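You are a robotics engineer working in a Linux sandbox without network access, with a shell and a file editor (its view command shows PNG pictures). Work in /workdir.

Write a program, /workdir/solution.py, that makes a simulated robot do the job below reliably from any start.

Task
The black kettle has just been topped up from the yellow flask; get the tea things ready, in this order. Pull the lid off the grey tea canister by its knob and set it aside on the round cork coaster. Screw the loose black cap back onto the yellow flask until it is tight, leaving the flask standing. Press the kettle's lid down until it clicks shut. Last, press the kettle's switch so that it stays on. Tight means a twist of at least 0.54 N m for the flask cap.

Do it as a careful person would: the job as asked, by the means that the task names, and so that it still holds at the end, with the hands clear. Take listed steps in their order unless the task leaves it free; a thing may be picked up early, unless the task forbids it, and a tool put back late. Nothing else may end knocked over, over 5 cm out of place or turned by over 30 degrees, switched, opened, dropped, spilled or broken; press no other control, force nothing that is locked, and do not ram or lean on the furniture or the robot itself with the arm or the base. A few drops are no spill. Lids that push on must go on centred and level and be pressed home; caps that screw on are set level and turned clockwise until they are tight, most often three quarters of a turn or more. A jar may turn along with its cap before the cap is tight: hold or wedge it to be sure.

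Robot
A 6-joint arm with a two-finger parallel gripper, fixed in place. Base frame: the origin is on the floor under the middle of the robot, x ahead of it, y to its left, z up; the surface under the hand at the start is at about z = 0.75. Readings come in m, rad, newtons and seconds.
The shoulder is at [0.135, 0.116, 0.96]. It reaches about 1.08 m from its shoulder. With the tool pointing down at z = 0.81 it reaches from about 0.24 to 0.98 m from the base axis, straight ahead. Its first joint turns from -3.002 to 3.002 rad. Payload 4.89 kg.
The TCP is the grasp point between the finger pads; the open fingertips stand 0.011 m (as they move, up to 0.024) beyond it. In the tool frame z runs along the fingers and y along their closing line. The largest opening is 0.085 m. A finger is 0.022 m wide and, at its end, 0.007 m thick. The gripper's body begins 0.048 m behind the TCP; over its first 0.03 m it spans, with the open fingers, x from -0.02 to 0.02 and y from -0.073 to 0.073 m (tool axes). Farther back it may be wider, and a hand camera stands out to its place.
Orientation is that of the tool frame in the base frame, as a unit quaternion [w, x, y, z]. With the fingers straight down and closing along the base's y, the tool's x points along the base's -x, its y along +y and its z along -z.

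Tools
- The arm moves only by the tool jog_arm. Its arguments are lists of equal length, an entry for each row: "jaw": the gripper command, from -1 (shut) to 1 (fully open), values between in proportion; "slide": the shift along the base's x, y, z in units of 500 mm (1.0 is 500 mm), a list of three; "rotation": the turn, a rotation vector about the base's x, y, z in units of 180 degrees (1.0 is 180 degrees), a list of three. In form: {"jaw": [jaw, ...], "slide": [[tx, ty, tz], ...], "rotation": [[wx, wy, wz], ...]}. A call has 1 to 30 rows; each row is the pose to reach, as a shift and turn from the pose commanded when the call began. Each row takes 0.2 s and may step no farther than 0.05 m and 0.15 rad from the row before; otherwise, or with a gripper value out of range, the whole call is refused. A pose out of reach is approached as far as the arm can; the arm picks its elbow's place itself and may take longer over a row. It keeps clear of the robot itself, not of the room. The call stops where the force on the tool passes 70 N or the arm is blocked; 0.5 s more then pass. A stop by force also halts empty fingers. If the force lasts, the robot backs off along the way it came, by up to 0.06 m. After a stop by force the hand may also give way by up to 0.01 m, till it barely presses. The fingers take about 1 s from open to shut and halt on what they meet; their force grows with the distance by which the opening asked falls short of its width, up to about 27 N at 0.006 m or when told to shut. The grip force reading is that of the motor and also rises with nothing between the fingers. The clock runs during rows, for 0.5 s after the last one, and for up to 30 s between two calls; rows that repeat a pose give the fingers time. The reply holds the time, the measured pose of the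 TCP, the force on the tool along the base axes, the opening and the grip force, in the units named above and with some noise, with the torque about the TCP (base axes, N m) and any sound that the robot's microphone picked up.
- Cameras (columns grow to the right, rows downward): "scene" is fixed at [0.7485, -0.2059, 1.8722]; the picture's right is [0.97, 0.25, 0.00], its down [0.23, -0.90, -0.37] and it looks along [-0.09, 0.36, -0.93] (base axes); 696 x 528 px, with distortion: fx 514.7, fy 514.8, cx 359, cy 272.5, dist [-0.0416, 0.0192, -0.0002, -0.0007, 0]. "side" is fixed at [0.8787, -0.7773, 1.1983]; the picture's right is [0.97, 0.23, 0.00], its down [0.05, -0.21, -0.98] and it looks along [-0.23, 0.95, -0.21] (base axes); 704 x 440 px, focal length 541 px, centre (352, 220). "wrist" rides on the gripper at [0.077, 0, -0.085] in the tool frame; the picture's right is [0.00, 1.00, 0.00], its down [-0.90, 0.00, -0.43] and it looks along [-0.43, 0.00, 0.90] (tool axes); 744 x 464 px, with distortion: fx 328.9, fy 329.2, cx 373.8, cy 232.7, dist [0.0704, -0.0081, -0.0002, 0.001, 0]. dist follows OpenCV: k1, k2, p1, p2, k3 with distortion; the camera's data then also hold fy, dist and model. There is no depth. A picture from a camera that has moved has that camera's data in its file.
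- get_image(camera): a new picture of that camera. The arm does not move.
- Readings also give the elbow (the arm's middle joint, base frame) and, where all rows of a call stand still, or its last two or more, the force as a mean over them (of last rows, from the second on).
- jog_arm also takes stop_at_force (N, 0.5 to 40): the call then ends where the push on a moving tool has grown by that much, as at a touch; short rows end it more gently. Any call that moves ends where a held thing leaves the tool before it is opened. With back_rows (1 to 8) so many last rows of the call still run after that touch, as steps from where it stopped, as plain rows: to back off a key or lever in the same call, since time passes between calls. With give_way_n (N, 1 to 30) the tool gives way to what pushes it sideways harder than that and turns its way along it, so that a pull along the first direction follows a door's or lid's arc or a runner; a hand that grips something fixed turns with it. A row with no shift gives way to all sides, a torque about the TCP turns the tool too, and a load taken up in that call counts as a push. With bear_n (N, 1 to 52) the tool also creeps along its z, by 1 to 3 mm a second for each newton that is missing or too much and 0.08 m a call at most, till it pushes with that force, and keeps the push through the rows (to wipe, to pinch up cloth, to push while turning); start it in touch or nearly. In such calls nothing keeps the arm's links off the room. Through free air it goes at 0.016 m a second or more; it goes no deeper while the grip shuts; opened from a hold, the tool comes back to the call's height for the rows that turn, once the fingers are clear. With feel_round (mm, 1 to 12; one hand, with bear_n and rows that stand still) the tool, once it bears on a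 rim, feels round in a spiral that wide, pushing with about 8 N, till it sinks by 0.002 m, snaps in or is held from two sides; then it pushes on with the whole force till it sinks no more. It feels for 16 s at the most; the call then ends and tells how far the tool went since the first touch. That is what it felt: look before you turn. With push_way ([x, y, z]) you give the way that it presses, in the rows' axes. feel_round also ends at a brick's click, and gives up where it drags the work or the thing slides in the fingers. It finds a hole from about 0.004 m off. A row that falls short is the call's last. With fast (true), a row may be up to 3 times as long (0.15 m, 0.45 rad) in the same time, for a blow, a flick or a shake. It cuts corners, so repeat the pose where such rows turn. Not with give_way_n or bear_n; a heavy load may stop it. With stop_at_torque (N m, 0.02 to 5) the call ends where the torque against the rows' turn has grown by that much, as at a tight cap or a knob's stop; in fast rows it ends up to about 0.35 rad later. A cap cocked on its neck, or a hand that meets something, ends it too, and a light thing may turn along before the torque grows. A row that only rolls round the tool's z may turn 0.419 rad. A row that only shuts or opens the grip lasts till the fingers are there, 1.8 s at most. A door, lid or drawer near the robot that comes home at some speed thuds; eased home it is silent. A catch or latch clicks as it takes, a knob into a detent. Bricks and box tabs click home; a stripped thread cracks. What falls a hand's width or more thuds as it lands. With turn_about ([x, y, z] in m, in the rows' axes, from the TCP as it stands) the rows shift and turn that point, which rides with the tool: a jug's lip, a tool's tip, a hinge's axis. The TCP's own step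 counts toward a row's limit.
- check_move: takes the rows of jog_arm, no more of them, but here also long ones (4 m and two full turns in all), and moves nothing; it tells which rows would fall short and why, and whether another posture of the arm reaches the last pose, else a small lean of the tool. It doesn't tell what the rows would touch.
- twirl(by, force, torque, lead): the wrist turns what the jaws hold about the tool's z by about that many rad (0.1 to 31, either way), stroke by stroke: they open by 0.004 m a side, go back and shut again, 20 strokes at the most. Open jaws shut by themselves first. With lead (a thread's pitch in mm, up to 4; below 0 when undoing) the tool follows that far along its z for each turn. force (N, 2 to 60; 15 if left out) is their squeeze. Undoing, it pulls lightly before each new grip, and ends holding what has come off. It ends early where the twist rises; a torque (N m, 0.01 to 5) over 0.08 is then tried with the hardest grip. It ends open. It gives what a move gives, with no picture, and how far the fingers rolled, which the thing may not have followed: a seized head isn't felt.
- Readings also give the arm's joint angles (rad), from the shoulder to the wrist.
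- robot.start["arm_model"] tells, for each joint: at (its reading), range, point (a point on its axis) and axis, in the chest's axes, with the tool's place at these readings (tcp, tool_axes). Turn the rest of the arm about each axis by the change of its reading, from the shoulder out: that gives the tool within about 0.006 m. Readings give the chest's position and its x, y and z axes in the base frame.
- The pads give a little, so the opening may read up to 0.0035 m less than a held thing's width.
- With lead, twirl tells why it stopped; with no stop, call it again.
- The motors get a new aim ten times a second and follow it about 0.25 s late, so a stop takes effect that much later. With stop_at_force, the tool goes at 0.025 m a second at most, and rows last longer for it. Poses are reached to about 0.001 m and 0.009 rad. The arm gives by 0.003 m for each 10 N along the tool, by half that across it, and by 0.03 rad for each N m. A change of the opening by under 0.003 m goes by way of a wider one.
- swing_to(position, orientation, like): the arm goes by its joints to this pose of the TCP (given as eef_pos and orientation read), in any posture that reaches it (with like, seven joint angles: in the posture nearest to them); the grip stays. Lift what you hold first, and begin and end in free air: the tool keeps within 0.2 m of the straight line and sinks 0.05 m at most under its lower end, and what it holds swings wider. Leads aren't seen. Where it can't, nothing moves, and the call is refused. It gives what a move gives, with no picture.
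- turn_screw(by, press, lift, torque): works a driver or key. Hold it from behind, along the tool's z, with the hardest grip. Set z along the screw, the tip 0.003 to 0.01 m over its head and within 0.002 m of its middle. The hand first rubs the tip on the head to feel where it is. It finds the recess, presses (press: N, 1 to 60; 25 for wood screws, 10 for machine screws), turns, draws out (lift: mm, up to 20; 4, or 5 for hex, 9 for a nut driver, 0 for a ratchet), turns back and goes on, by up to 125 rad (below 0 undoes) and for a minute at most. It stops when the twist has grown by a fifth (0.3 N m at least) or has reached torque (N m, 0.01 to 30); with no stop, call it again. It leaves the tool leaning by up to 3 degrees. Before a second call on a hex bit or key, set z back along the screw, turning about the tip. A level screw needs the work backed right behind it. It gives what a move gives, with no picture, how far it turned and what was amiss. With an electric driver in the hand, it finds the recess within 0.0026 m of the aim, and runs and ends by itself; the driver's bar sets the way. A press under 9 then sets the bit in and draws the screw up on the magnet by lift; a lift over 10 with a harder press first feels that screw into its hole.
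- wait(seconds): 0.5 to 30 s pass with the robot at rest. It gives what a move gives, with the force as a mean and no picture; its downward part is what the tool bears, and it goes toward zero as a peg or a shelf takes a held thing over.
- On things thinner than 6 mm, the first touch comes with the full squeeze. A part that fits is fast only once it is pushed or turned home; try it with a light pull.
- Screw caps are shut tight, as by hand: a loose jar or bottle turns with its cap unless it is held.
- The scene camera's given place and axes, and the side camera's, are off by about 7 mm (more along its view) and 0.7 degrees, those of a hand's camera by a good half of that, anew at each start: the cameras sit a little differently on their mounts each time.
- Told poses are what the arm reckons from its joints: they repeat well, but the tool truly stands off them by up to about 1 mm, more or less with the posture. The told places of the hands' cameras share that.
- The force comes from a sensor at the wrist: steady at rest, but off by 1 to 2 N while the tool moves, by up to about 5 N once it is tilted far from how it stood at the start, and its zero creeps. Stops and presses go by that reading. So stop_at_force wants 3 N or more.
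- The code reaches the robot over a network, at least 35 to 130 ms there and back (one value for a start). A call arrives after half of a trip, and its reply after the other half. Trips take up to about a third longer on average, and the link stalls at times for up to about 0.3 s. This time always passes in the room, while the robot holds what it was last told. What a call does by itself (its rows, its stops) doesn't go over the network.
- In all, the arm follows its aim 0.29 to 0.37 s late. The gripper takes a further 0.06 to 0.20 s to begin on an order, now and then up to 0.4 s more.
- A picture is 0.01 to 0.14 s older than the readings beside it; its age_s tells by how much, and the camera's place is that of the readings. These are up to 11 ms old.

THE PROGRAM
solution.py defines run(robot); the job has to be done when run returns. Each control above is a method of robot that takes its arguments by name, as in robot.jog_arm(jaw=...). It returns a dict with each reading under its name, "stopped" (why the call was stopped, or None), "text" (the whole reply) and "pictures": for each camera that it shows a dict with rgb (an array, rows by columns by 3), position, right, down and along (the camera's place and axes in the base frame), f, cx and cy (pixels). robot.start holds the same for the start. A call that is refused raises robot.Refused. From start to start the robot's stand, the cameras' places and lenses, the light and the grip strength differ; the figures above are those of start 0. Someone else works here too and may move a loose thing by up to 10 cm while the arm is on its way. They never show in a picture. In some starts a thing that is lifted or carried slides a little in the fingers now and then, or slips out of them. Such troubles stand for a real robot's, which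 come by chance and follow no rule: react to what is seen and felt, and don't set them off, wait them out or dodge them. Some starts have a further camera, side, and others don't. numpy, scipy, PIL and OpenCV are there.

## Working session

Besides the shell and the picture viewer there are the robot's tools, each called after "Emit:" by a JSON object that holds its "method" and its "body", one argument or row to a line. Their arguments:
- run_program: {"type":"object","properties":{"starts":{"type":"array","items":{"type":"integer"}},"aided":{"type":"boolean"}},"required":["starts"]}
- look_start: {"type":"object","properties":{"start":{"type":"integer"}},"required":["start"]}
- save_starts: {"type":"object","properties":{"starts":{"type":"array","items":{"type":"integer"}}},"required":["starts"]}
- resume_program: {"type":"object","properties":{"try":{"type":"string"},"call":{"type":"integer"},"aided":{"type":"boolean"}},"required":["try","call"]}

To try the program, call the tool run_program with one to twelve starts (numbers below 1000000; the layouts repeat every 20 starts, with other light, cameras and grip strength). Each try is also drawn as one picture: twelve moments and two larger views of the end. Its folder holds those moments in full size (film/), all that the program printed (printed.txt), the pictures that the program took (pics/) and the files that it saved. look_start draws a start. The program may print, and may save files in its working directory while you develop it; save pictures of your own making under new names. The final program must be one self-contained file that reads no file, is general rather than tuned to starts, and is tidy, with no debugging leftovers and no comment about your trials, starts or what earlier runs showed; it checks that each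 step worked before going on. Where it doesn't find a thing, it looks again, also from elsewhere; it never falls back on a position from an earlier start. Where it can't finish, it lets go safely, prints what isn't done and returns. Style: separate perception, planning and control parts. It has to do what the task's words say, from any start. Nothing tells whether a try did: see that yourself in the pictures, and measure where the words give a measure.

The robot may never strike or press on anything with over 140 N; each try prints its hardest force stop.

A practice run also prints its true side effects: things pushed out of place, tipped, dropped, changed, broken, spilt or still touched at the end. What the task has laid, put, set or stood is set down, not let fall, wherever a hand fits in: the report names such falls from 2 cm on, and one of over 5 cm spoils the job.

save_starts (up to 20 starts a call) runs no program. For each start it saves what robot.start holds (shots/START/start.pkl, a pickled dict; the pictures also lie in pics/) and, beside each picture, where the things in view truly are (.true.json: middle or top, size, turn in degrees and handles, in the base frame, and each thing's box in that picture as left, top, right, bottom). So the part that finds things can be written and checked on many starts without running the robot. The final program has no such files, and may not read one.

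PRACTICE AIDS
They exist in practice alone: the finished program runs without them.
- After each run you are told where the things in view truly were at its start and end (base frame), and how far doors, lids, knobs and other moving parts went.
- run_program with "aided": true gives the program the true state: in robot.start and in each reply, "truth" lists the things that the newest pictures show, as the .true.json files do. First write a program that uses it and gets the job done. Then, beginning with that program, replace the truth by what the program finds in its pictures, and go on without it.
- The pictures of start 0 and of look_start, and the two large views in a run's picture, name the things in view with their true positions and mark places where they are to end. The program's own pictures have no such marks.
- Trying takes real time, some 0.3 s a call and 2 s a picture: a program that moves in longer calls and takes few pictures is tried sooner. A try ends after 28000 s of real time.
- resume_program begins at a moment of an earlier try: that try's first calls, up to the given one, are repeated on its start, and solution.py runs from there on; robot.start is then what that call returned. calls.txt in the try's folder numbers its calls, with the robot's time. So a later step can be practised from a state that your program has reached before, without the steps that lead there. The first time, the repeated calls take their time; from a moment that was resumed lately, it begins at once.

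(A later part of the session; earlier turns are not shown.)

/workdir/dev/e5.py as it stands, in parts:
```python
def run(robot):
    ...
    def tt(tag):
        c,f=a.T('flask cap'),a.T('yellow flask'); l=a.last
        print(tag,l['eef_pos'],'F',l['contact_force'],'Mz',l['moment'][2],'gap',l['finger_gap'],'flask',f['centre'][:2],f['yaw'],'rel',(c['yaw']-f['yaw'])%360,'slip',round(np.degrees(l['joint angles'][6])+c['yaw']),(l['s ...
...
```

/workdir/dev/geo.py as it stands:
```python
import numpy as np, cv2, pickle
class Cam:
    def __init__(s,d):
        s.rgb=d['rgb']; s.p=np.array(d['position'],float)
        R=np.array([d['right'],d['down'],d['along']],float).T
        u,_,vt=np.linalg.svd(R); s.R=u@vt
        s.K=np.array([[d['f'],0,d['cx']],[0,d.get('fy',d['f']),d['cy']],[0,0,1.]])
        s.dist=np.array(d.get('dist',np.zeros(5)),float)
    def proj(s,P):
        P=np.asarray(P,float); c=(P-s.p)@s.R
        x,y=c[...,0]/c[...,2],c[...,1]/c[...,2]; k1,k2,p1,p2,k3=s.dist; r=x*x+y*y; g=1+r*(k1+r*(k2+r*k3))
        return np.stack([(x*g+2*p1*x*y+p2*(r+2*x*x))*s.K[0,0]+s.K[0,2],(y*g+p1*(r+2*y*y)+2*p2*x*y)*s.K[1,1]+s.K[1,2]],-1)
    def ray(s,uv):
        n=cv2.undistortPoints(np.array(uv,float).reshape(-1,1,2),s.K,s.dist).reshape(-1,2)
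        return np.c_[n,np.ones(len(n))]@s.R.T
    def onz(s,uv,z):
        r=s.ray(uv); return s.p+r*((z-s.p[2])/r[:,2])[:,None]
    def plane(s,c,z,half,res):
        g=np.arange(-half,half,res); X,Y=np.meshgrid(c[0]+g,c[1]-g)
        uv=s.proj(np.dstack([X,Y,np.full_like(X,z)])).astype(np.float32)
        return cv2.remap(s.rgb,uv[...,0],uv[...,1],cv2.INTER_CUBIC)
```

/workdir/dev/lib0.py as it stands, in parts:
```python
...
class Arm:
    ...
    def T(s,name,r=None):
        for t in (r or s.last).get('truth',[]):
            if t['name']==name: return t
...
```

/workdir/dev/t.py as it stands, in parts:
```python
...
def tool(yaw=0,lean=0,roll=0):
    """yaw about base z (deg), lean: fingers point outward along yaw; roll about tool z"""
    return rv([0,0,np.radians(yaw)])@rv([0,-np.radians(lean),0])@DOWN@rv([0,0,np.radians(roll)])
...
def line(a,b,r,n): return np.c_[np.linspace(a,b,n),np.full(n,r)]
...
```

View /workdir/dev/a.png

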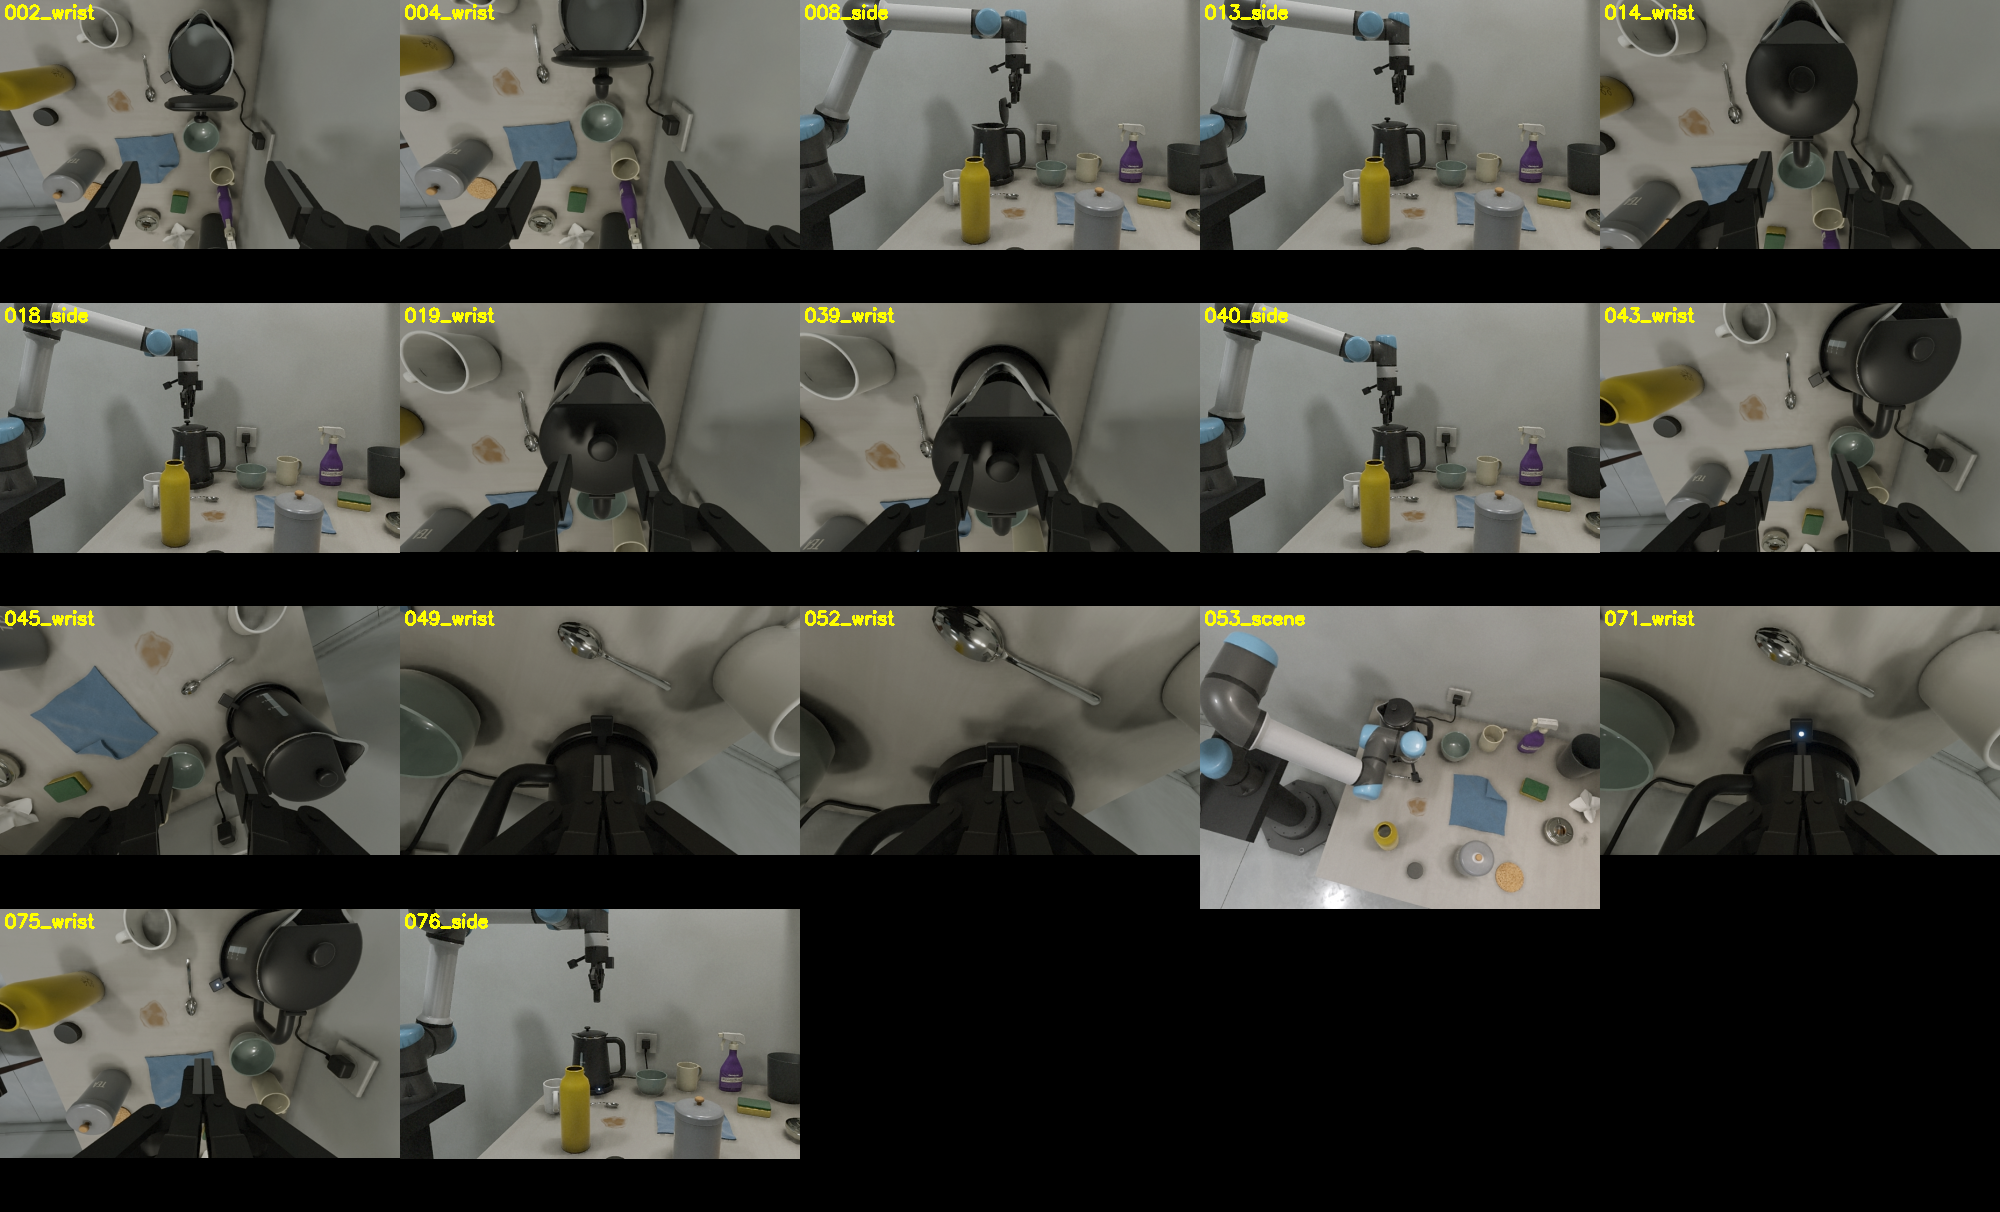

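```bash
cd /workdir; mkdir -p src; cat > src/p1_common.py <<'E'
"""Get the tea things ready: canister lid onto the coaster, flask capped, kettle shut and on.

The parts, in order: geometry, perception, planning, control and the job itself.
Lengths are in metres and angles in radians; poses are in the robot's base frame.
"""
from dataclasses import dataclass, field
from itertools import product
from typing import Callable

import cv2
import numpy as np
from scipy.ndimage import gaussian_filter1d, map_coordinates, maximum_filter
from scipy.spatial.transform import Rotation

# ======================================================================================
# Geometry
# ======================================================================================

UP = np.array([0.0, 0.0, 1.0])
TABLE_Z = 0.75
MAX_GAP = 0.085
CAMERA_IN_TOOL = np.array([0.077, 0.0, -0.085])

# Sizes of the things; heights count from each thing's foot.
CANISTER_RADIUS, CANISTER_HEIGHT = 0.053, 0.135
LID_RADIUS, LID_HEIGHT, LID_SKIRT = 0.056, 0.044, 0.014
KNOB_RADIUS, KNOB_LEVEL = 0.011, 0.0395
COASTER_RADIUS, COASTER_HEIGHT = 0.050, 0.006
FLASK_RADIUS, FLASK_HEIGHT, MOUTH_RADIUS = 0.038, 0.212, 0.021
CAP_RADIUS, CAP_HEIGHT = 0.028, 0.022

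# The kettle in its own frame: origin on the table under its axis, x towards the handle.
KETTLE_HINGE = np.array([0.062, 0.0, 0.215])
KETTLE_LID_OPEN = np.radians(82)
KETTLE_SWITCH = np.array([0.058, -0.101, 0.042])


class Unfinished(Exception):
    """A step of the job cannot be completed."""


def rotation(vector):
    return Rotation.from_rotvec(vector).as_matrix()


def rotation_between(first, second):
    """The rotation vector, about the base axes, that turns one frame into another."""
    return Rotation.from_matrix(second @ first.T).as_rotvec()


def level_direction(angle):
    return np.array([np.cos(angle), np.sin(angle), 0.0])


def bearing(vector):
    return np.arctan2(vector[1], vector[0])


def level_distance(first, second):
    return np.hypot(first[0] - second[0], first[1] - second[1])


def at_height(point, z):
    return np.array([point[0], point[1], z])


def hand_frame(heading, lean=0.0, roll=0.0):
    """Fingers down, tipped by lean towards heading; at roll 0 the camera trails behind them."""
    return (rotation([0, 0, heading]) @ rotation([0, -lean, 0]) @ np.diag([-1.0, 1.0, -1.0])
            @ rotation([0, 0, roll]))


def fingertip_reach(gap):
    """How far the fingertips stand beyond the TCP at this opening."""
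    return 0.024 - 0.013 * (gap / MAX_GAP) ** 3


@dataclass
class Place:
    """Where a thing stands: the middle of its foot and its turn about the vertical."""
    foot: np.ndarray
    yaw: float = 0.0

    def point(self, local):
        return self.foot + np.asarray(local) @ rotation([0, 0, self.yaw]).T


E
cat > src/p3_planning.py <<'E'
# ======================================================================================
# Planning
# ======================================================================================

def beads(first, last, radius, count):
    """A row of spheres, each as x, y, z, radius."""
    return np.column_stack([np.linspace(first, last, count), np.full(count, radius)])


def hand_spheres(gap):
    """Spheres that enclose the fingers, gripper, camera and flange, in the tool frame."""
    half, tip, share = gap / 2, fingertip_reach(gap), gap / MAX_GAP
    parts = [beads((0, 0, -0.068), (0, 0, -0.100), 0.026, 3),
             beads((0, 0, -0.125), (0, 0, -0.275), 0.040, 8),
             beads((0.040, 0, -0.125), (0.070, 0, -0.110), 0.012, 3),
             beads((0.083, 0, -0.101), (0.083, 0, -0.101), 0.022, 1)]
    for side in (1, -1):
        knuckle = (0, side * (0.051 + 0.008 * share), -0.068 - 0.018 * share)
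        parts += [beads((x, side * (half + 0.005), tip - 0.0055),
                        (x, side * (half + 0.007), tip - 0.040), 0.0055, 6) for x in (-0.006, 0.006)]
        parts += [beads((0, side * (half + 0.014), tip - 0.047), knuckle, 0.015, 5),
                  beads(knuckle, (0, side * 0.030, -0.085), 0.016, 3),
                  beads((-0.046, side * 0.008, -0.092), (-0.046, side * 0.008, -0.118), 0.012, 3),
                  beads((0.027, side * 0.008, -0.108), (0.027, side * 0.008, -0.120), 0.012, 2)]
    return np.vstack(parts)


def disc_spheres(middle, radius, thickness):
    """Spheres round the rim of a level disc."""
    rim = [middle + (radius - thickness / 2) * level_direction(angle)
           for angle in np.linspace(0, 2 * np.pi, 16, endpoint=False)]
    return np.column_stack([rim, np.full(len(rim), thickness / 2 + 0.002)])


class ArmModel:
    """Kinematics and bulk of the arm."""

    SHOULDER, ELBOW, WRIST_PITCH, WRIST_ROLL = 1, 2, 3, 5
    LIMIT_MARGIN = 0.07
    WRIST_TO_TCP = 0.242

    def __init__(self, start):
        model = start["arm_model"]
        chest, axes = np.array(start["chest position"]), np.array(start["chest axes"])
        self.moving = [i for i, (low, high) in enumerate(model["range"]) if high > low]
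        self.home = np.array(model["at"])[self.moving]
        self.limits = np.array(model["range"])[self.moving].T
        self.points = chest + np.array(model["point"])[self.moving] @ axes
        self.axes = np.array(model["axis"])[self.moving] @ axes
        self.axes /= np.linalg.norm(self.axes, axis=1, keepdims=True)
        self.tcp = chest + np.array(model["tcp"]) @ axes
        self.frame = Rotation.from_matrix((np.array(model["tool_axes"]) @ axes).T).as_matrix()
        self._hands = {}

    def forward(self, joints):
        """The TCP, the tool frame, and a point and a direction for each joint's axis."""
        frame, shift, points, axes = np.eye(3), np.zeros(3), [], []
        turns = rotation(self.axes * (joints - self.home)[:, None])
        for point, axis, turn in zip(self.points, self.axes, turns):
            points.append(frame @ point + shift)
            axes.append(frame @ axis)
            shift = shift + frame @ (point - turn @ point)
            frame = frame @ turn
        return frame @ self.tcp + shift, frame @ self.frame, np.array(points), np.array(axes)

    def solve(self, position, frame, seed=None):
        """Joint angles for a pose, or None. With a seed, those that follow on from it."""
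        joints = np.array([bearing(position), 0.6, 1.2, 1.8, np.pi / 2, 0.0]) if seed is None else seed.copy()
        if seed is None:
            _, now, _, axes = self.forward(joints)
            joints[self.WRIST_ROLL] = rotation_between(now, frame) @ axes[self.WRIST_ROLL]
        for _ in range(25):
            tcp, now, points, axes = self.forward(joints)
            error = np.concatenate([position - tcp, 0.3 * rotation_between(now, frame)])
            if np.abs(error).max() < 1e-4:
                break
            jacobian = np.vstack([np.cross(axes, tcp - points).T, 0.3 * axes.T])
            step = jacobian.T @ np.linalg.solve(jacobian @ jacobian.T + 1e-6 * np.eye(6), error)
            joints += step * min(1.0, 0.5 / np.abs(step).max())
            joints[self.ELBOW] = max(joints[self.ELBOW], self.limits[0, self.ELBOW])
        else:
            return None
        if seed is None:
            joints[self.WRIST_ROLL] = (joints[self.WRIST_ROLL] + np.pi) % (2 * np.pi) - np.pi
        within = (joints > self.limits[0] + self.LIMIT_MARGIN) & (joints < self.limits[1] - self.LIMIT_MARGIN)
        return joints if within.all() else None

    def raised(self, joints, z):
        """The posture swung up at the shoulder, the tool frame kept, till the TCP is at z."""
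        joints = joints.copy()
        for _ in range(40):
            if self.forward(joints)[0][2] >= z:
                break
            joints[[self.SHOULDER, self.WRIST_PITCH]] -= 0.02
        return joints

    def spheres(self, joints, gap, load=None):
        """Spheres that enclose the arm, the hand and a load (spheres in the tool frame)."""
        tcp, frame, points, axes = self.forward(joints)
        key = round(gap, 3)
        if key not in self._hands:
            self._hands[key] = hand_spheres(key)
        hand = self._hands[key] if load is None else np.vstack([self._hands[key], load])

        def across(index, offset):
            side = axes[self.SHOULDER]
            return points[index] + side * (offset - (points[index] - points[0]) @ side)

        return np.vstack([np.column_stack([tcp + hand[:, :3] @ frame.T, hand[:, 3]]),
                          beads(points[4] - 0.03 * axes[4], tcp - self.WRIST_TO_TCP * frame[:, 2], 0.042, 6),
                          beads(across(3, -0.02), points[4], 0.042, 6),
                          beads(across(2, 0.007), across(3, 0.007), 0.042, 14),
                          beads(across(2, 0.0), across(2, 0.16), 0.062, 4),
                          beads(across(1, 0.138), across(2, 0.138), 0.055, 10)])


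def columns_of(name, place):
    """A thing as upright cylinders on the table, each as x, y, radius, top."""
    shapes = {"flask": [((0, 0), FLASK_RADIUS, 0.195), ((0, 0), CAP_RADIUS, FLASK_HEIGHT + 0.004)],
              "canister": [((0, 0), CANISTER_RADIUS, CANISTER_HEIGHT)],
              "lid": [((0, 0), LID_RADIUS, 0.024), ((0, 0), KNOB_RADIUS, LID_HEIGHT)],
              "cap": [((0, 0), CAP_RADIUS, CAP_HEIGHT)],
              "coaster": [((0, 0), COASTER_RADIUS, COASTER_HEIGHT)],
              "kettle": [((0, 0), 0.090, 0.023), ((0, 0), 0.078, 0.12), ((0, 0), 0.070, 0.228),
                         ((-0.06, 0), 0.02, 0.215), ((-0.012, 0), 0.014, 0.245),
                         ((0.095, 0), 0.018, 0.205), ((0.125, 0), 0.018, 0.205)],
              "kettle lid": [((0.062, y), 0.026, 0.34) for y in (-0.045, -0.015, 0.015, 0.045)]}
    return [(*place.point((*offset, 0))[:2], radius, place.foot[2] + top)
            for offset, radius, top in shapes[name]]


class Planner:
    """Chooses hand poses and paths that keep the arm clear of the things found so far."""

    ROOMY = 0.03
    LEAST_ROOM = 0.002

    def __init__(self, model, places):
        self.model = model
        self.places = places

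    def obstacles(self, without=()):
        columns = [column for name, place in self.places.items() if name not in without
                   for column in columns_of(name, place)]
        return np.array(columns).reshape(-1, 4)

    def room(self, joints, gap, obstacles, load=None):
        """The least distance between the robot and the obstacles, up to ROOMY."""
        spheres = self.model.spheres(joints, gap, load)[:, None, :]
        beside = np.hypot(spheres[..., 0] - obstacles[:, 0], spheres[..., 1] - obstacles[:, 1]) - obstacles[:, 2]
        above = spheres[..., 2] - obstacles[:, 3]
        distance = (np.hypot(np.maximum(beside, 0), np.maximum(above, 0))
                    + np.minimum(np.maximum(beside, above), 0) - spheres[..., 3])
        return distance.min(initial=self.ROOMY)

    def room_along(self, positions, frame, gap, obstacles, load=None, floor=-np.inf):
        """The least room on straight lines through these positions; -inf if out of reach."""
        joints = self.model.solve(positions[0], frame)
        if joints is None:
            return -np.inf
        least = self.room(joints, gap, obstacles, load)
        for first, last in zip(positions, positions[1:]):
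            count = int(np.linalg.norm(last - first) / 0.025) + 1
            for position in np.linspace(first, last, count + 1)[1:]:
                if least < floor:
                    return least
                joints = self.model.solve(position, frame, joints)
                if joints is None:
                    return -np.inf
                least = min(least, self.room(joints, gap, obstacles, load))
        return least

    def transit(self, joints, position, frame, gap, load=None):
        """Postures that lead to a pose, over the things in between where need be."""
        goal = self.model.solve(position, frame)
        if goal is None:
            raise Unfinished("a pose is out of reach")
        obstacles = self.obstacles()
        wanted = min(0.025, *(self.room(end, gap, obstacles, load) - 0.002 for end in (joints, goal)))
        options = []
        for z in TABLE_Z + np.array([0.18, 0.26, 0.32, 0.38, 0.44, 0.52]):
            corners = [joints, self.model.raised(joints, z), self.model.raised(goal, z), goal]
            path = np.vstack([np.linspace(first, last, int(np.abs(last - first).max() / 0.03) + 2)
                              for first, last in zip(corners, corners[1:])])
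            least = min(self.room(posture, gap, obstacles, load) for posture in path)
            if least >= wanted:
                return path
            options.append((least, path))
        least, path = max(options, key=lambda option: option[0])
        if least < min(wanted, self.LEAST_ROOM):
            raise Unfinished("there is no clear way for the arm")
        return path

    def view(self, target, frames, distance, gap, load=None, sight=(0.0, -0.12)):
        """A clear pose, in the first of these frames that has one, that shows the target.

        sight is where the target should lie in the picture, as slopes to the right and down.
        """
        ray = np.array([-0.43, 0, 0.90]) + sight[0] * np.array([0, 1, 0]) + sight[1] * np.array([-0.90, 0, -0.43])
        obstacles = self.obstacles()
        for extra, frame in product((0.0, 0.05, 0.12), frames):
            position = target - frame @ (CAMERA_IN_TOOL + ray / np.linalg.norm(ray) * (distance + extra))
            joints = self.model.solve(position, frame)
            if joints is not None and self.room(joints, gap, obstacles, load) > 0.02:
                return position, frame
        return None

    def lid_move(self, lid, coaster):
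        """The hand frame, and the TCP's way from over the knob to the lid's rest on the coaster.

        The lid's skirt is wider than the coaster: dead centred it would go round the cork
        and stand on the table, so it is set a little to one side, where the cork bears it.
        """
        others, at_grasp = self.obstacles(without=("lid", "coaster")), self.obstacles(without=("lid",))
        knob = lid.foot + KNOB_LEVEL * UP
        carry_z = max(lid.foot[2] + LID_SKIRT, coaster.foot[2] + COASTER_HEIGHT) + 0.018 + KNOB_LEVEL
        outward = bearing(coaster.foot)
        best, best_score = None, -np.inf
        for shift in (0.011, 0.018, 0.026):
            for lean, swing, side in product(np.radians([24, 28, 32, 36, 39, 42, 46]),
                                             np.radians([0, 10, -10, 20, 25, 30, -20, -30, 35, 40, -40, 50, -50]),
                                             np.radians([0, 60, -60])):
                penalty = 0.01 * lean + 0.001 * abs(swing) + 0.2 * shift
                if self.ROOMY - penalty <= best_score:
                    continue
                frame = hand_frame(outward + swing, lean, np.pi)
                hold = frame @ KNOB_IN_TOOL
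                rest = (coaster.foot - shift * level_direction(outward + side)
                        + (COASTER_HEIGHT + KNOB_LEVEL) * UP)
                way = [knob - hold, at_height(knob, carry_z) - hold, at_height(rest, carry_z) - hold, rest - hold]
                floor = best_score + penalty
                room = self.room_along([way[3] - 0.005 * UP, way[2]], frame, KNOB_GAP, others, floor=floor)
                if room > floor:
                    room = min(room, self.room_along([way[0] + 0.05 * UP, *way[:3]], frame, KNOB_GAP,
                                                     at_grasp, floor=floor) + 0.01)
                if room > floor:
                    best, best_score = (room, frame, way), room - penalty
            if best and best[0] > 0.004:
                break
        if not best or best[0] < 0:
            raise Unfinished("the hand has no room to take the lid to the coaster")
        return best[1:]

    def cap_grasp(self, cap):
        """The upright hand frame with the most room round the cap, and the TCP's place."""
        obstacles = self.obstacles(without=("cap", "coaster"))
        position = cap.foot + (fingertip_reach(2 * CAP_RADIUS) + 0.0035) * UP
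        options = []
        for roll in np.radians(np.arange(-150, 171, 10)):
            frame = hand_frame(bearing(position), 0, roll)
            room = self.room_along([position, position + 0.2 * UP], frame, MAX_GAP, obstacles)
            options.append((room - 0.001 * roll, room, frame))
        _, room, frame = max(options, key=lambda option: option[0])
        if room < self.LEAST_ROOM:
            raise Unfinished("the hand has no room to take the cap")
        return position, frame

    def wound_back(self, position):
        """The upright hand frame at this place that leaves the wrist the longest clockwise turn."""
        frame = hand_frame(bearing(position))
        joints = self.model.solve(position, frame)
        if joints is None:
            raise Unfinished("the flask is out of reach")
        roll = self.model.limits[0, ArmModel.WRIST_ROLL] + 0.3 - joints[ArmModel.WRIST_ROLL]
        return frame @ rotation([0, 0, roll])

    @staticmethod
    def kettle_lid_sweep(kettle):
        """The hand frame and the TCP's arc that takes two fingertips down over the kettle's lid."""
        arc = []
        for angle in np.radians(np.linspace(98, 8, 16)):
            along = np.array([-np.cos(angle), 0, np.sin(angle)])
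            outside = np.array([np.sin(angle), 0, np.cos(angle)])
            corner = KETTLE_HINGE + 0.086 * along + 0.014 * outside
            arc.append(kettle.point(corner + [0.011, 0, fingertip_reach(KETTLE_LID_GAP)]))
        return hand_frame(kettle.yaw), arc

    def switch_press(self, kettle, paddle):
        """The hand frame with the most room at the switch, and the TCP's way to just over it."""
        obstacles = self.obstacles()
        inward = bearing(kettle.foot - paddle)
        options = []
        for lean, swing in product(np.radians([10, 15, 20, 25]), np.radians([0, 15, -15, 30, -30, 45])):
            frame = hand_frame(inward + swing, lean)
            touch = paddle - fingertip_reach(0) * frame[:, 2] + 0.011 * np.sin(lean) * UP
            touch -= 0.005 * level_direction(inward + swing)
            way = [touch + 0.012 * UP - 0.2 * frame[:, 2], touch + 0.012 * UP]
            room = self.room_along([*way, touch - 0.012 * UP], frame, 0.0, obstacles[obstacles[:, 3] > paddle[2] + 0.1])
            options.append((room - 0.004 * abs(swing) - 0.004 * lean, room, frame, way))
        _, room, frame, way = max(options, key=lambda option: option[0])
        if room < self.LEAST_ROOM:
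            raise Unfinished("the hand has no room at the kettle's switch")
        return frame, way


E
python3 - <<'E'
p='/workdir/src/p3_planning.py'; s=open(p).read()
s=s.replace('''def beads(first''','''KNOB_IN_TOOL = np.array([-0.002, 0.0, 0.016])   # where the pads hold the knob's head
KNOB_GAP = 0.044                                # opening on the way to and from the knob
KETTLE_LID_GAP = 0.044                          # fingertips on both sides of the lid's knob
CAP_TOP_GAP = 0.028                             # both fingertips well inside the cap's top


def beads(first''',1); open(p,'w').write(s)
E
cat > src/p4_control.py <<'E'
# ======================================================================================
# Control
# ======================================================================================

class Arm:
    """Moves the arm and keeps its latest readings."""

    ROWS_PER_CALL = 30

    def __init__(self, robot, model):
        self.robot = robot
        self.model = model
        self.reading = robot.start
        self.opening = self.gap
        self.holding = False
        self.sounds = []

    @property
    def position(self):
        return np.array(self.reading["eef_pos"])

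    @property
    def frame(self):
        w, x, y, z = self.reading["orientation"]
        return Rotation.from_quat([x, y, z, w]).as_matrix()

    @property
    def joints(self):
        return np.array(self.reading["joint angles"])[self.model.moving]

    @property
    def gap(self):
        return self.reading["finger_gap"]

    @property
    def push(self):
        """The upward force on the tool."""
        return self.reading["contact_force"][2]

    @property
    def twist(self):
        """The torque on the tool against a clockwise turn, as seen from above."""
        return self.reading["moment"][2]

    @property
    def stopped(self):
        return self.reading["stopped"]

    @property
    def roll_left(self):
        """How far the wrist can still turn clockwise."""
        return self.model.limits[1, ArmModel.WRIST_ROLL] - self.joints[ArmModel.WRIST_ROLL]

    def heard(self, sound):
        return any(sound in line for line in self.sounds)

    def _jog(self, shifts, turns, **options):
        self.reading = self.robot.jog_arm(jaw=[2 * self.opening / MAX_GAP - 1] * len(shifts),
                                          slide=(np.asarray(shifts) / 0.5).tolist(),
                                          rotation=(np.asarray(turns) / np.pi).tolist(), **options)
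        self.sounds += [line for line in self.reading["text"].splitlines() if line.startswith("heard")]

    def shift(self, by, rows, turn=0.0, **options):
        """Shift, and turn clockwise, from the commanded pose. True if nothing stopped it."""
        shares = np.arange(1, rows + 1)[:, None] / rows
        self._jog(shares * np.asarray(by, float), shares * -turn * UP, **options)
        return not self.stopped

    def set_gap(self, gap):
        self.opening = gap
        self.shift(np.zeros(3), 1)

    def grip(self, width, tolerance):
        """Shut the fingers. True if they hold something of about this width."""
        self.opening = 0.0
        self.shift(np.zeros(3), 2)
        self.holding = abs(self.gap - width) < tolerance
        return self.holding

    def release(self, gap):
        self.holding = False
        self.set_gap(gap)

    def follow(self, poses, step=0.04, **options):
        """Go through these poses, easing in and out. True if nothing stopped it."""
        positions = np.array([self.position] + [position for position, _ in poses])
        frames = [self.frame] + [frame for _, frame in poses]
        turns = [rotation_between(first, last) for first, last in zip(frames, frames[1:])]
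        lengths = np.maximum(np.linalg.norm(np.diff(positions, axis=0), axis=1) / step,
                             np.linalg.norm(turns, axis=1) / 0.125) + 1e-9
        marks = np.concatenate([[0], np.cumsum(lengths)])
        paces = np.ones(int(marks[-1]) + 2)
        paces[[0, -1]] = 0.5
        rows = []
        for mark in np.cumsum(paces) / paces.sum() * marks[-1]:
            i = min(np.searchsorted(marks, mark) - 1, len(turns) - 1)
            share = (mark - marks[i]) / lengths[i]
            rows.append((positions[i] + share * (positions[i + 1] - positions[i]),
                         rotation(share * turns[i]) @ frames[i]))
        origin, base = positions[0], frames[0]
        for begin in range(0, len(rows), 22):
            batch = rows[begin:begin + 22]
            self._jog([position - origin for position, _ in batch],
                      [rotation_between(base, frame) for _, frame in batch], **options)
            if self.stopped:
                return False
            origin, base = batch[-1]
        return True

    def go(self, position, frame=None, step=0.04, **options):
        """Go straight to a pose. True if nothing stopped it."""
        return self.follow([(position, self.frame if frame is None else frame)], step, **options)

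    def settle(self, position, frame):
        """Go straight to a pose in free air and trim off what is left of the error."""
        for _ in range(3):
            if (np.linalg.norm(position - self.position) < 0.0005
                    and np.linalg.norm(rotation_between(self.frame, frame)) < 0.007):
                break
            if not self.go(position, frame, step=0.02):
                return False
        return True

    def lower_to_touch(self, depth, force=4):
        """Sink slowly by up to depth. True if the tool met something."""
        self.shift(-depth * UP, min(self.ROWS_PER_CALL, int(depth / 0.002) + 1), stop_at_force=force)
        return bool(self.stopped) and "force" in self.stopped

    def back_off(self, by):
        """Draw back from the commanded pose, going on if the easing load cuts the call short."""
        goal = self.position + by
        if not self.shift(by, int(np.linalg.norm(by) / 0.012) + 2):
            self.go(goal, step=0.02)


E
cat src/p1_common.py src/p3_planning.py > dev/t.py; cat >> dev/t.py <<'E'
import pickle,time
S=pickle.load(open('runs/010_start0/shots.pkl','rb'))+pickle.load(open('runs/004_start0/shots.pkl','rb'))
s=pickle.load(open('shots/0/start.pkl','rb')); m=ArmModel(s)
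print('fk err',max(np.linalg.norm(m.forward(np.array(r['arm']['joint angles'])[m.moving])[0]-r['arm']['eef_pos']) for r in S))
for o in ([0,0,0],[-.05,0,0],[-.1,0,0],[-.1,-.05,0]):
    P={k:Place(np.array(v)+o) for k,v in dict(flask=(.65,-.08,.75),canister=(.95,-.08,.75),lid=(.95,-.08,.871),cap=(.77,-.16,.75),coaster=(1.1,-.1,.75),kettle=(.582,.33,.75)).items()}
    P['kettle lid']=P['kettle']
    pl=Planner(m,P); t=time.time(); f,w=pl.lid_move(P['lid'],P['coaster'])
    d=lambda f:(np.degrees(bearing(f[:,2])).round(),np.degrees(np.arccos(-f[2,2])).round(),np.degrees(bearing(f[:,0])).round())
    print(o,d(f),w[-1].round(3),m.solve(w[-1],f).round(2),m.solve(w[-2],f).round(2),round(pl.room(m.solve(w[-1],f),.044,pl.obstacles(('lid','coaster'))),4),round(time.time()-t,1))
    t=time.time(); p,f=pl.cap_grasp(P['cap']); print('  cap',d(f),pl.room(m.solve(p,f),.085,pl.obstacles(('cap',))),round(time.time()-t,1))
    del P['kettle lid']
    t=time.time(); f,w=pl.switch_press(P['kettle'],P['kettle'].point(KETTLE_SWITCH)); print('  sw',d(f),pl.room(m.solve(w[-1],f),0,pl.obstacles(('kettle',))),round(time.time()-t,1))
E
python3 dev/t.py
```

```text
fk err 0.0017045375688974854Traceback (most recent call last):
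  File "/workdir/dev/t.py", line 396, in <module>
    pl=Planner(m,P); t=time.time(); f,w=pl.lid_move(P['lid'],P['coaster'])
                                        ~~~~~~~~~~~^^^^^^^^^^^^^^^^^^^^^^^
  File "/workdir/dev/t.py", line 334, in lid_move
    raise Unfinished("the hand has no room to take the lid to the coaster")
Unfinished: the hand has no room to take the lid to the coaster
```

```bash
cd /workdir; cat src/p1_common.py src/p3_planning.py > dev/t2.py; cat >> dev/t2.py <<'E'
import pickle,time
s=pickle.load(open('shots/0/start.pkl','rb')); m=ArmModel(s)
print(m.limits)
for p in ([1.087,-.11,.81],[1.087,-.11,.955],[.94,-.08,.925]):
  f=hand_frame(np.radians(20),np.radians(39),np.pi)
  print(m.solve(np.array(p),f), m.solve(np.array(p),f,np.array([-0.33,1.4,0.3,2.2,1.12,2.5])))
E
python3 dev/t2.py
```

```text
[[-2.96706 -1.65806  0.03491 -1.15192 -2.96706 -3.05433]
 [ 2.96706  1.95477  2.86234  4.76475  2.96706  3.05433]]
[-0.3310385   1.41926077  0.35543963  2.33650408  1.16370775  2.58017204] [-0.33103778  1.41879371  0.35640993  2.33700569  1.16370694  2.58016861]
[-0.33103861  1.33415785  0.15969157  2.05565443  1.16370767  2.58017249] [-0.33103851  1.33462815  0.1587111   2.05514299  1.16370771  2.58017206]
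[-0.35737513  0.81444574  1.26541365  2.63183918  1.1497863   2.55575266] [-0.35737493  0.81444624  1.26541348  2.63183956  1.14978639  2.55575283]
```

```bash
cd /workdir; cat src/p1_common.py src/p3_planning.py > dev/t2.py; cat >> dev/t2.py <<'E'
import pickle,time
s=pickle.load(open('shots/0/start.pkl','rb')); m=ArmModel(s)
P={k:Place(np.array(v)) for k,v in dict(flask=(.65,-.08,.75),canister=(.95,-.08,.75)).items()}
pl=Planner(m,P); ob=pl.obstacles(); H=hand_spheres(.044)
for shift,side in ((0,0),(.011,60),(.011,100),(.018,100),(.018,130),(.026,110)):
  res=[]
  for h in range(0,50,3):
   for l in range(30,52,2):
    f=hand_frame(np.radians(h),np.radians(l),np.pi); p=np.array([1.1,-.1,.7955])-shift*level_direction(np.radians(side-5))-f@KNOB_IN_TOOL
    q=m.solve(p,f)
    if q is None: continue
    sp=m.spheres(q,.044); b=np.hypot(sp[:,0]-.95,sp[:,1]+.08)-.053; a=sp[:,2]-.885
    d=np.hypot(np.maximum(a,0),np.maximum(b,0))+np.minimum(np.maximum(a,b),0)-sp[:,3]; i=d.argmin()
    res.append((round(d.min(),4),h,l,q[2].round(2),H[i].round(3) if i<len(H) else i,m.solve(at_height(p,.955),f) is not None))
  res.sort(key=lambda r:-r[0]); print(shift,side)
  for r in res[:4]: print('   ',*r)
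E
python3 dev/t2.py
```

```text
0 0
    0.0039 24 38 0.15 [ 0.     0.    -0.125  0.04 ] False
    0.0039 27 40 0.17 [ 0.    -0.055 -0.077  0.016] False
    0.0016 27 42 0.26 [ 0.    -0.055 -0.077  0.016] False
    0.0008 24 40 0.26 [ 0.     0.    -0.125  0.04 ] False
0.011 60
    0.0045 21 36 0.24 [ 0.     0.    -0.125  0.04 ] False
    0.0036 24 36 0.16 [ 0.    -0.055 -0.077  0.016] False
    0.0014 21 38 0.32 [ 0.     0.    -0.125  0.04 ] False
    0.0012 24 38 0.27 [ 0.    -0.055 -0.077  0.016] False
0.011 100
    0.0071 21 38 0.17 [ 0.     0.    -0.125  0.04 ] False
    0.0063 24 40 0.19 [ 0.    -0.055 -0.077  0.016] False
    0.0059 18 36 0.11 [-0.046 -0.008 -0.118  0.012] False
    0.0041 21 40 0.27 [ 0.     0.    -0.125  0.04 ] False
0.018 100
    0.0109 21 38 0.11 [ 0.    -0.055 -0.077  0.016] False
    0.0085 21 40 0.23 [ 0.    -0.055 -0.077  0.016] False
    0.0081 18 38 0.21 [ 0.     0.    -0.125  0.04 ] False
    0.0076 24 40 0.14 [ 0.    -0.055 -0.077  0.016] False
0.018 130
    0.0101 21 42 0.11 [ 0.     0.    -0.125  0.04 ] False
    0.0096 24 46 0.2 [ 0.    -0.055 -0.077  0.016] False
    0.0077 24 48 0.26 [ 0.    -0.055 -0.077  0.016] True
    0.0076 21 44 0.22 [ 0.     0.    -0.125  0.04 ] False
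0.026 110
    0.0131 18 40 0.15 [ 0.     0.    -0.125  0.04 ] False
    0.0125 21 42 0.17 [ 0.    -0.055 -0.077  0.016] False
    0.0104 18 42 0.25 [ 0.     0.    -0.125  0.04 ] False
    0.0104 21 44 0.25 [ 0.    -0.055 -0.077  0.016] False
```

```bash
cd /workdir; python3 - <<'E'
p='src/p3_planning.py'; s=open(p).read()
s=s.replace('''        for _ in range(25):
            tcp, now''','''        stretched = 0
        for _ in range(25):
            tcp, now''')
s=s.replace('''            joints[self.ELBOW] = max(joints[self.ELBOW], self.limits[0, self.ELBOW])
''','''            if joints[self.ELBOW] < self.limits[0, self.ELBOW]:
                joints[self.ELBOW] = self.limits[0, self.ELBOW]
                stretched += 1
                if stretched > 2:
                    return None
''')
a=s.index('    def room(self'); b=s.index('    def room_along')
s=s[:a]+'''    def room_of(self, spheres, obstacles):
        """The least distance between spheres and obstacles, up to ROOMY."""
        x, y, z, radius = spheres.T[:, :, None]
        beside = np.hypot(x - obstacles[:, 0], y - obstacles[:, 1]) - obstacles[:, 2]
        above = z - obstacles[:, 3]
        distance = (np.hypot(np.maximum(beside, 0), np.maximum(above, 0))
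                    + np.minimum(np.maximum(beside, above), 0) - radius)
        return distance.min(initial=self.ROOMY)

    def room(self, joints, gap, obstacles, load=None):
        return self.room_of(self.model.spheres(joints, gap, load), obstacles)

'''+s[b:]
a=s.index('        others, at_grasp ='); b=s.index('    def cap_grasp')
s=s[:a]+'''        obstacles, hand = self.obstacles(without=("lid", "coaster")), hand_spheres(KNOB_GAP)
        knob = lid.foot + KNOB_LEVEL * UP
        carry_z = max(lid.foot[2] + LID_SKIRT, coaster.foot[2] + COASTER_HEIGHT) + 0.018 + KNOB_LEVEL
        outward = bearing(coaster.foot)
        options = []
        for lean, swing in product(np.radians(np.arange(22, 52, 2)), np.radians(np.arange(-54, 55, 3))):
            frame = hand_frame(outward + swing, lean, np.pi)
            for shift, side in product((0.012, 0.018, 0.026), np.radians([0, 50, -50, 100, -100])):
                rest = (coaster.foot - shift * level_direction(outward + side)
                        + (COASTER_HEIGHT + KNOB_LEVEL) * UP)
                penalty = 0.004 * lean + 0.001 * abs(swing) + 0.0002 * abs(side) + 0.7 * shift
                room = self.room_of(placed(hand, rest - frame @ KNOB_IN_TOOL - 0.003 * UP, frame), obstacles)
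                options.append((min(room, 0.015) - penalty, penalty, frame, rest))
        best, best_score = None, -np.inf
        for hope, penalty, frame, rest in sorted(options, key=lambda option: -option[0]):
            if hope <= best_score or hope + penalty < -0.003:
                continue
            over = at_height(rest, carry_z)
            way = [point - frame @ KNOB_IN_TOOL for point in (
                knob, at_height(knob, carry_z), over - 0.012 * level_direction(outward),
                at_height(rest, min(carry_z, rest[2] + 0.08)), rest)]
            floor = max(best_score + penalty, -0.003)
            room = self.room_along([way[-1] - 0.003 * UP, *way[-2::-1]], frame, KNOB_GAP, obstacles, floor=floor)
            if room > floor:
                best, best_score = (frame, way), min(room, 0.015) - penalty
        if best is None:
            raise Unfinished("the hand has no room to take the lid to the coaster")
        return best

'''+s[b:]
s=s.replace('''def hand_spheres(gap):''','''def placed(spheres, position, frame):
    """Spheres given in the tool frame, in the base frame."""
    return np.column_stack([position + spheres[:, :3] @ frame.T, spheres[:, 3]])


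def hand_spheres(gap):''')
s=s.replace("np.column_stack([tcp + hand[:, :3] @ frame.T, hand[:, 3]]),","placed(hand, tcp, frame),")
s=s.replace("beads((0, 0, -0.125), (0, 0, -0.275), 0.040, 8)","beads((0, 0, -0.120), (0, 0, -0.275), 0.039, 10)")
open(p,'w').write(s)
E
sed -n '/^import pickle,time/,$p' dev/t.py > dev/plan_test.py; cat src/p1_common.py src/p3_planning.py dev/plan_test.py > dev/t.py; sed -i 's/m.solve(w\[-2\],f).round(2)/m.solve(w[2],f).round(2)/' dev/t.py;  python3 dev/t.py
```

```text
fk err 0.0017045375688974854
[0, 0, 0] (np.float64(22.0), np.float64(40.0), np.float64(22.0)) [ 1.093 -0.115  0.809] [-0.34  1.48  0.25  2.28  1.13  2.55] [-0.34  1.27  0.29  2.12  1.13  2.55] 0.0065 1.7
  cap (np.float64(0.0), np.float64(0.0), np.float64(-42.0)) 0.012272714392295367 0.2
  sw (np.float64(120.0), np.float64(20.0), np.float64(-60.0)) 0.03 0.2
[-0.05, 0, 0] (np.float64(25.0), np.float64(22.0), np.float64(25.0)) [ 1.038 -0.11   0.811] [-0.31  1.33  0.37  2.    1.32  2.44] [-0.31  1.24  0.2   1.72  1.31  2.44] 0.0181 0.4
  cap (np.float64(0.0), np.float64(0.0), np.float64(-43.0)) 0.011720026040567759 0.2
  sw (np.float64(120.0), np.float64(20.0), np.float64(-60.0)) 0.03 0.2
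[-0.1, 0, 0] (np.float64(24.0), np.float64(22.0), np.float64(24.0)) [ 0.988 -0.11   0.811] [-0.33  1.13  0.8   2.21  1.31  2.43] [-0.33  0.97  0.72  1.98  1.31  2.42] 0.0178 0.4
  cap (np.float64(0.0), np.float64(0.0), np.float64(-43.0)) 0.011080573371940287 0.2
  sw (np.float64(120.0), np.float64(20.0), np.float64(-60.0)) 0.03 0.2
[-0.1, -0.05, 0] (np.float64(-39.0), np.float64(22.0), np.float64(-39.0)) [ 0.99  -0.137  0.811] [-0.25  1.16  0.75  2.26  1.73 -2.75] [-0.25  1.    0.68  2.03  1.72 -2.75] 0.0164 0.4
  cap (np.float64(0.0), np.float64(0.0), np.float64(-47.0)) 0.010539462268821666 0.2
  sw (np.float64(120.0), np.float64(20.0), np.float64(-60.0)) 0.03 0.2
```

```bash
cd /workdir; cat > dev/t.py <<'E'
import sys; sys.path.insert(0,'dev')
from geo import *
import json
np.set_printoptions(precision=2,suppress=True,linewidth=150)
pts=dict(flask=(.65+.03,-.08,.93),knob=(.95,-.08,.915),lid=(.95-.035,-.08,.893),cork=(1.1,-.1,.756),cap=(.77,-.16,.772),table=(.76,-.05,.75),table2=(.7,-.2,.75),stain=(.72,.06,.75),kettle=(.59,.26,.86),sponge=(1.15,.24,.78))
for cam in ('scene','wrist'):
  D={k:[] for k in pts}
  for i in range(20):
    s=pickle.load(open(f'shots/{i}/start.pkl','rb')); c=Cam(s['pictures'][cam])
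    T={t['name']:t for t in json.load(open(f'shots/{i}/pics/000_scene.true.json'))['things']}
    o=np.r_[np.array(T['yellow flask']['centre'][:2])-[0.65,-0.08],0]
    im=c.rgb.astype(np.float32); med=np.median(im.reshape(-1,3),0); im=cv2.GaussianBlur(im/med,(0,0),1.0)
    for k,p in pts.items():
        u=c.proj(o+p).round().astype(int); 
        if not(6<u[0]<im.shape[1]-6 and 6<u[1]<im.shape[0]-6): continue
        w=im[u[1]-6:u[1]+7,u[0]-6:u[0]+7].reshape(-1,3)
        if k in('knob','flask'): v=w[np.argmax(w[:,0]-w[:,2])]
        else: v=np.median(w,0)
        D[k].append([v.mean(),np.log(v[0]/v[1]),np.log(v[1]/v[2]),med.mean()])
  print(cam)
  for k,v in D.items():
    if v: print('  %-7s'%k,len(v),*np.percentile(v,[0,15,50,85,100],axis=0).T[:3 if k!='flask' else 4])
S=pickle.load(open('runs/002_start0/shots.pkl','rb')); s=pickle.load(open('shots/0/start.pkl','rb'))
def ortho(c,y):
    U,V=np.meshgrid(np.arange(-.11,.17,.0005),np.arange(.36,-.02,-.0005))
    uv=c.proj(np.dstack([.582+U,np.full_like(U,y),.75+V])).astype(np.float32)
    im=cv2.remap(c.rgb,uv[...,0],uv[...,1],cv2.INTER_CUBIC)[...,::-1]; im=(255*(im/255.)**0.55).astype(np.uint8).copy()
    for x in range(-100,161,20):
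        X=int((x+110)*2); im[::5,X]=(0,255,255) if x else (0,0,255); cv2.putText(im,str(x),(X-10,755),0,0.35,(0,0,255))
    for z in range(0,360,20):
        Z=int((360-z)*2); im[Z,::5]=(0,255,255); cv2.putText(im,str(z),(0,Z),0,0.35,(0,0,255))
    return im
cv2.imwrite('dev/a.png',np.hstack([ortho(Cam(S[8]['pictures']['wrist']),.33),ortho(Cam(pickle.load(open('shots/4/start.pkl','rb'))['pictures']['side']),.33)]))
E
python3 dev/t.py
```

```text
scene
  flask   20 [0.64 0.68 0.76 0.8  1.03] [0.19 0.2  0.22 0.24 0.26] [1.38 1.64 1.85 2.05 2.23] [ 94.67  95.95 105.83 113.37 134.67]
  knob    20 [1.   1.03 1.11 1.22 1.55] [0.19 0.26 0.28 0.3  0.3 ] [0.2  0.39 0.42 0.44 0.46]
  lid     20 [0.77 0.98 1.07 1.14 1.5 ] [-0.01 -0.    0.01  0.02  0.02] [-0.06 -0.05 -0.04 -0.03  0.  ]
  cork    18 [0.99 1.06 1.1  1.19 1.51] [0.25 0.27 0.29 0.31 0.32] [0.45 0.46 0.48 0.49 0.51]
  cap     20 [0.46 0.49 0.53 0.58 1.13] [-0.01  0.    0.02  0.03  0.04] [-0.01  0.04  0.05  0.06  0.07]
  table   20 [0.9  0.99 1.16 1.23 1.51] [0.04 0.05 0.05 0.06 0.08] [0.01 0.02 0.03 0.04 0.05]
  table2  20 [1.18 1.24 1.28 1.32 1.59] [0.03 0.03 0.04 0.05 0.06] [-0.02 -0.    0.01  0.01  0.03]
  stain   20 [0.65 0.71 0.78 0.86 1.06] [0.09 0.17 0.23 0.26 0.27] [0.09 0.22 0.31 0.34 0.36]
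  kettle  20 [0.16 0.19 0.22 0.27 0.31] [-0.04  0.03  0.04  0.06  0.08] [0.06 0.08 0.1  0.12 0.14]
  sponge  18 [0.24 0.27 0.31 0.36 0.41] [-0.77 -0.72 -0.68 -0.65 -0.55] [0.58 0.6  0.61 0.63 0.65]
wrist
  flask   20 [0.37 0.84 1.01 1.09 1.17] [0.1  0.14 0.18 0.22 0.25] [0.61 1.01 1.28 1.95 2.05] [ 74.    80.42  87.33  99.53 118.33]
  knob    17 [0.11 0.22 1.09 1.3  1.45] [-0.06  0.01  0.24  0.29  0.3 ] [0.04 0.11 0.44 0.48 0.5 ]
  lid     20 [0.1  0.15 1.24 1.47 1.83] [-0.06 -0.03 -0.02  0.01  0.04] [-0.12 -0.08 -0.06  0.1   0.19]
  cork    20 [0.11 0.15 1.17 1.37 1.48] [-0.04 -0.04 -0.01  0.04  0.27] [-0.11 -0.08 -0.03  0.14  0.45]
  cap     20 [0.11 0.4  0.59 0.68 0.8 ] [-0.04 -0.02  0.01  0.23  0.25] [-0.02  0.02  0.09  1.11  1.75]
  table   20 [0.06 0.34 1.34 1.51 1.58] [-0.01  0.02  0.04  0.06  0.19] [-0.04 -0.    0.01  0.16  2.21]
  table2  20 [0.02 0.57 1.14 1.49 1.56] [-0.01  0.01  0.15  0.22  0.23] [-0.06 -0.02  0.46  1.43  2.27]
  stain   20 [0.22 0.78 1.04 1.13 1.15] [0.   0.17 0.19 0.24 0.26] [0.08 0.2  0.24 0.29 0.55]
  kettle  18 [0.16 0.18 0.34 0.76 1.48] [-0.    0.01  0.03  0.05  0.06] [-0.04  0.03  0.06  0.1   0.14]
  sponge  20 [0.07 0.38 0.5  0.59 0.67] [-0.51 -0.49 -0.41 -0.28  0.  ] [-0.03  0.3   0.36  0.45  0.47]
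```

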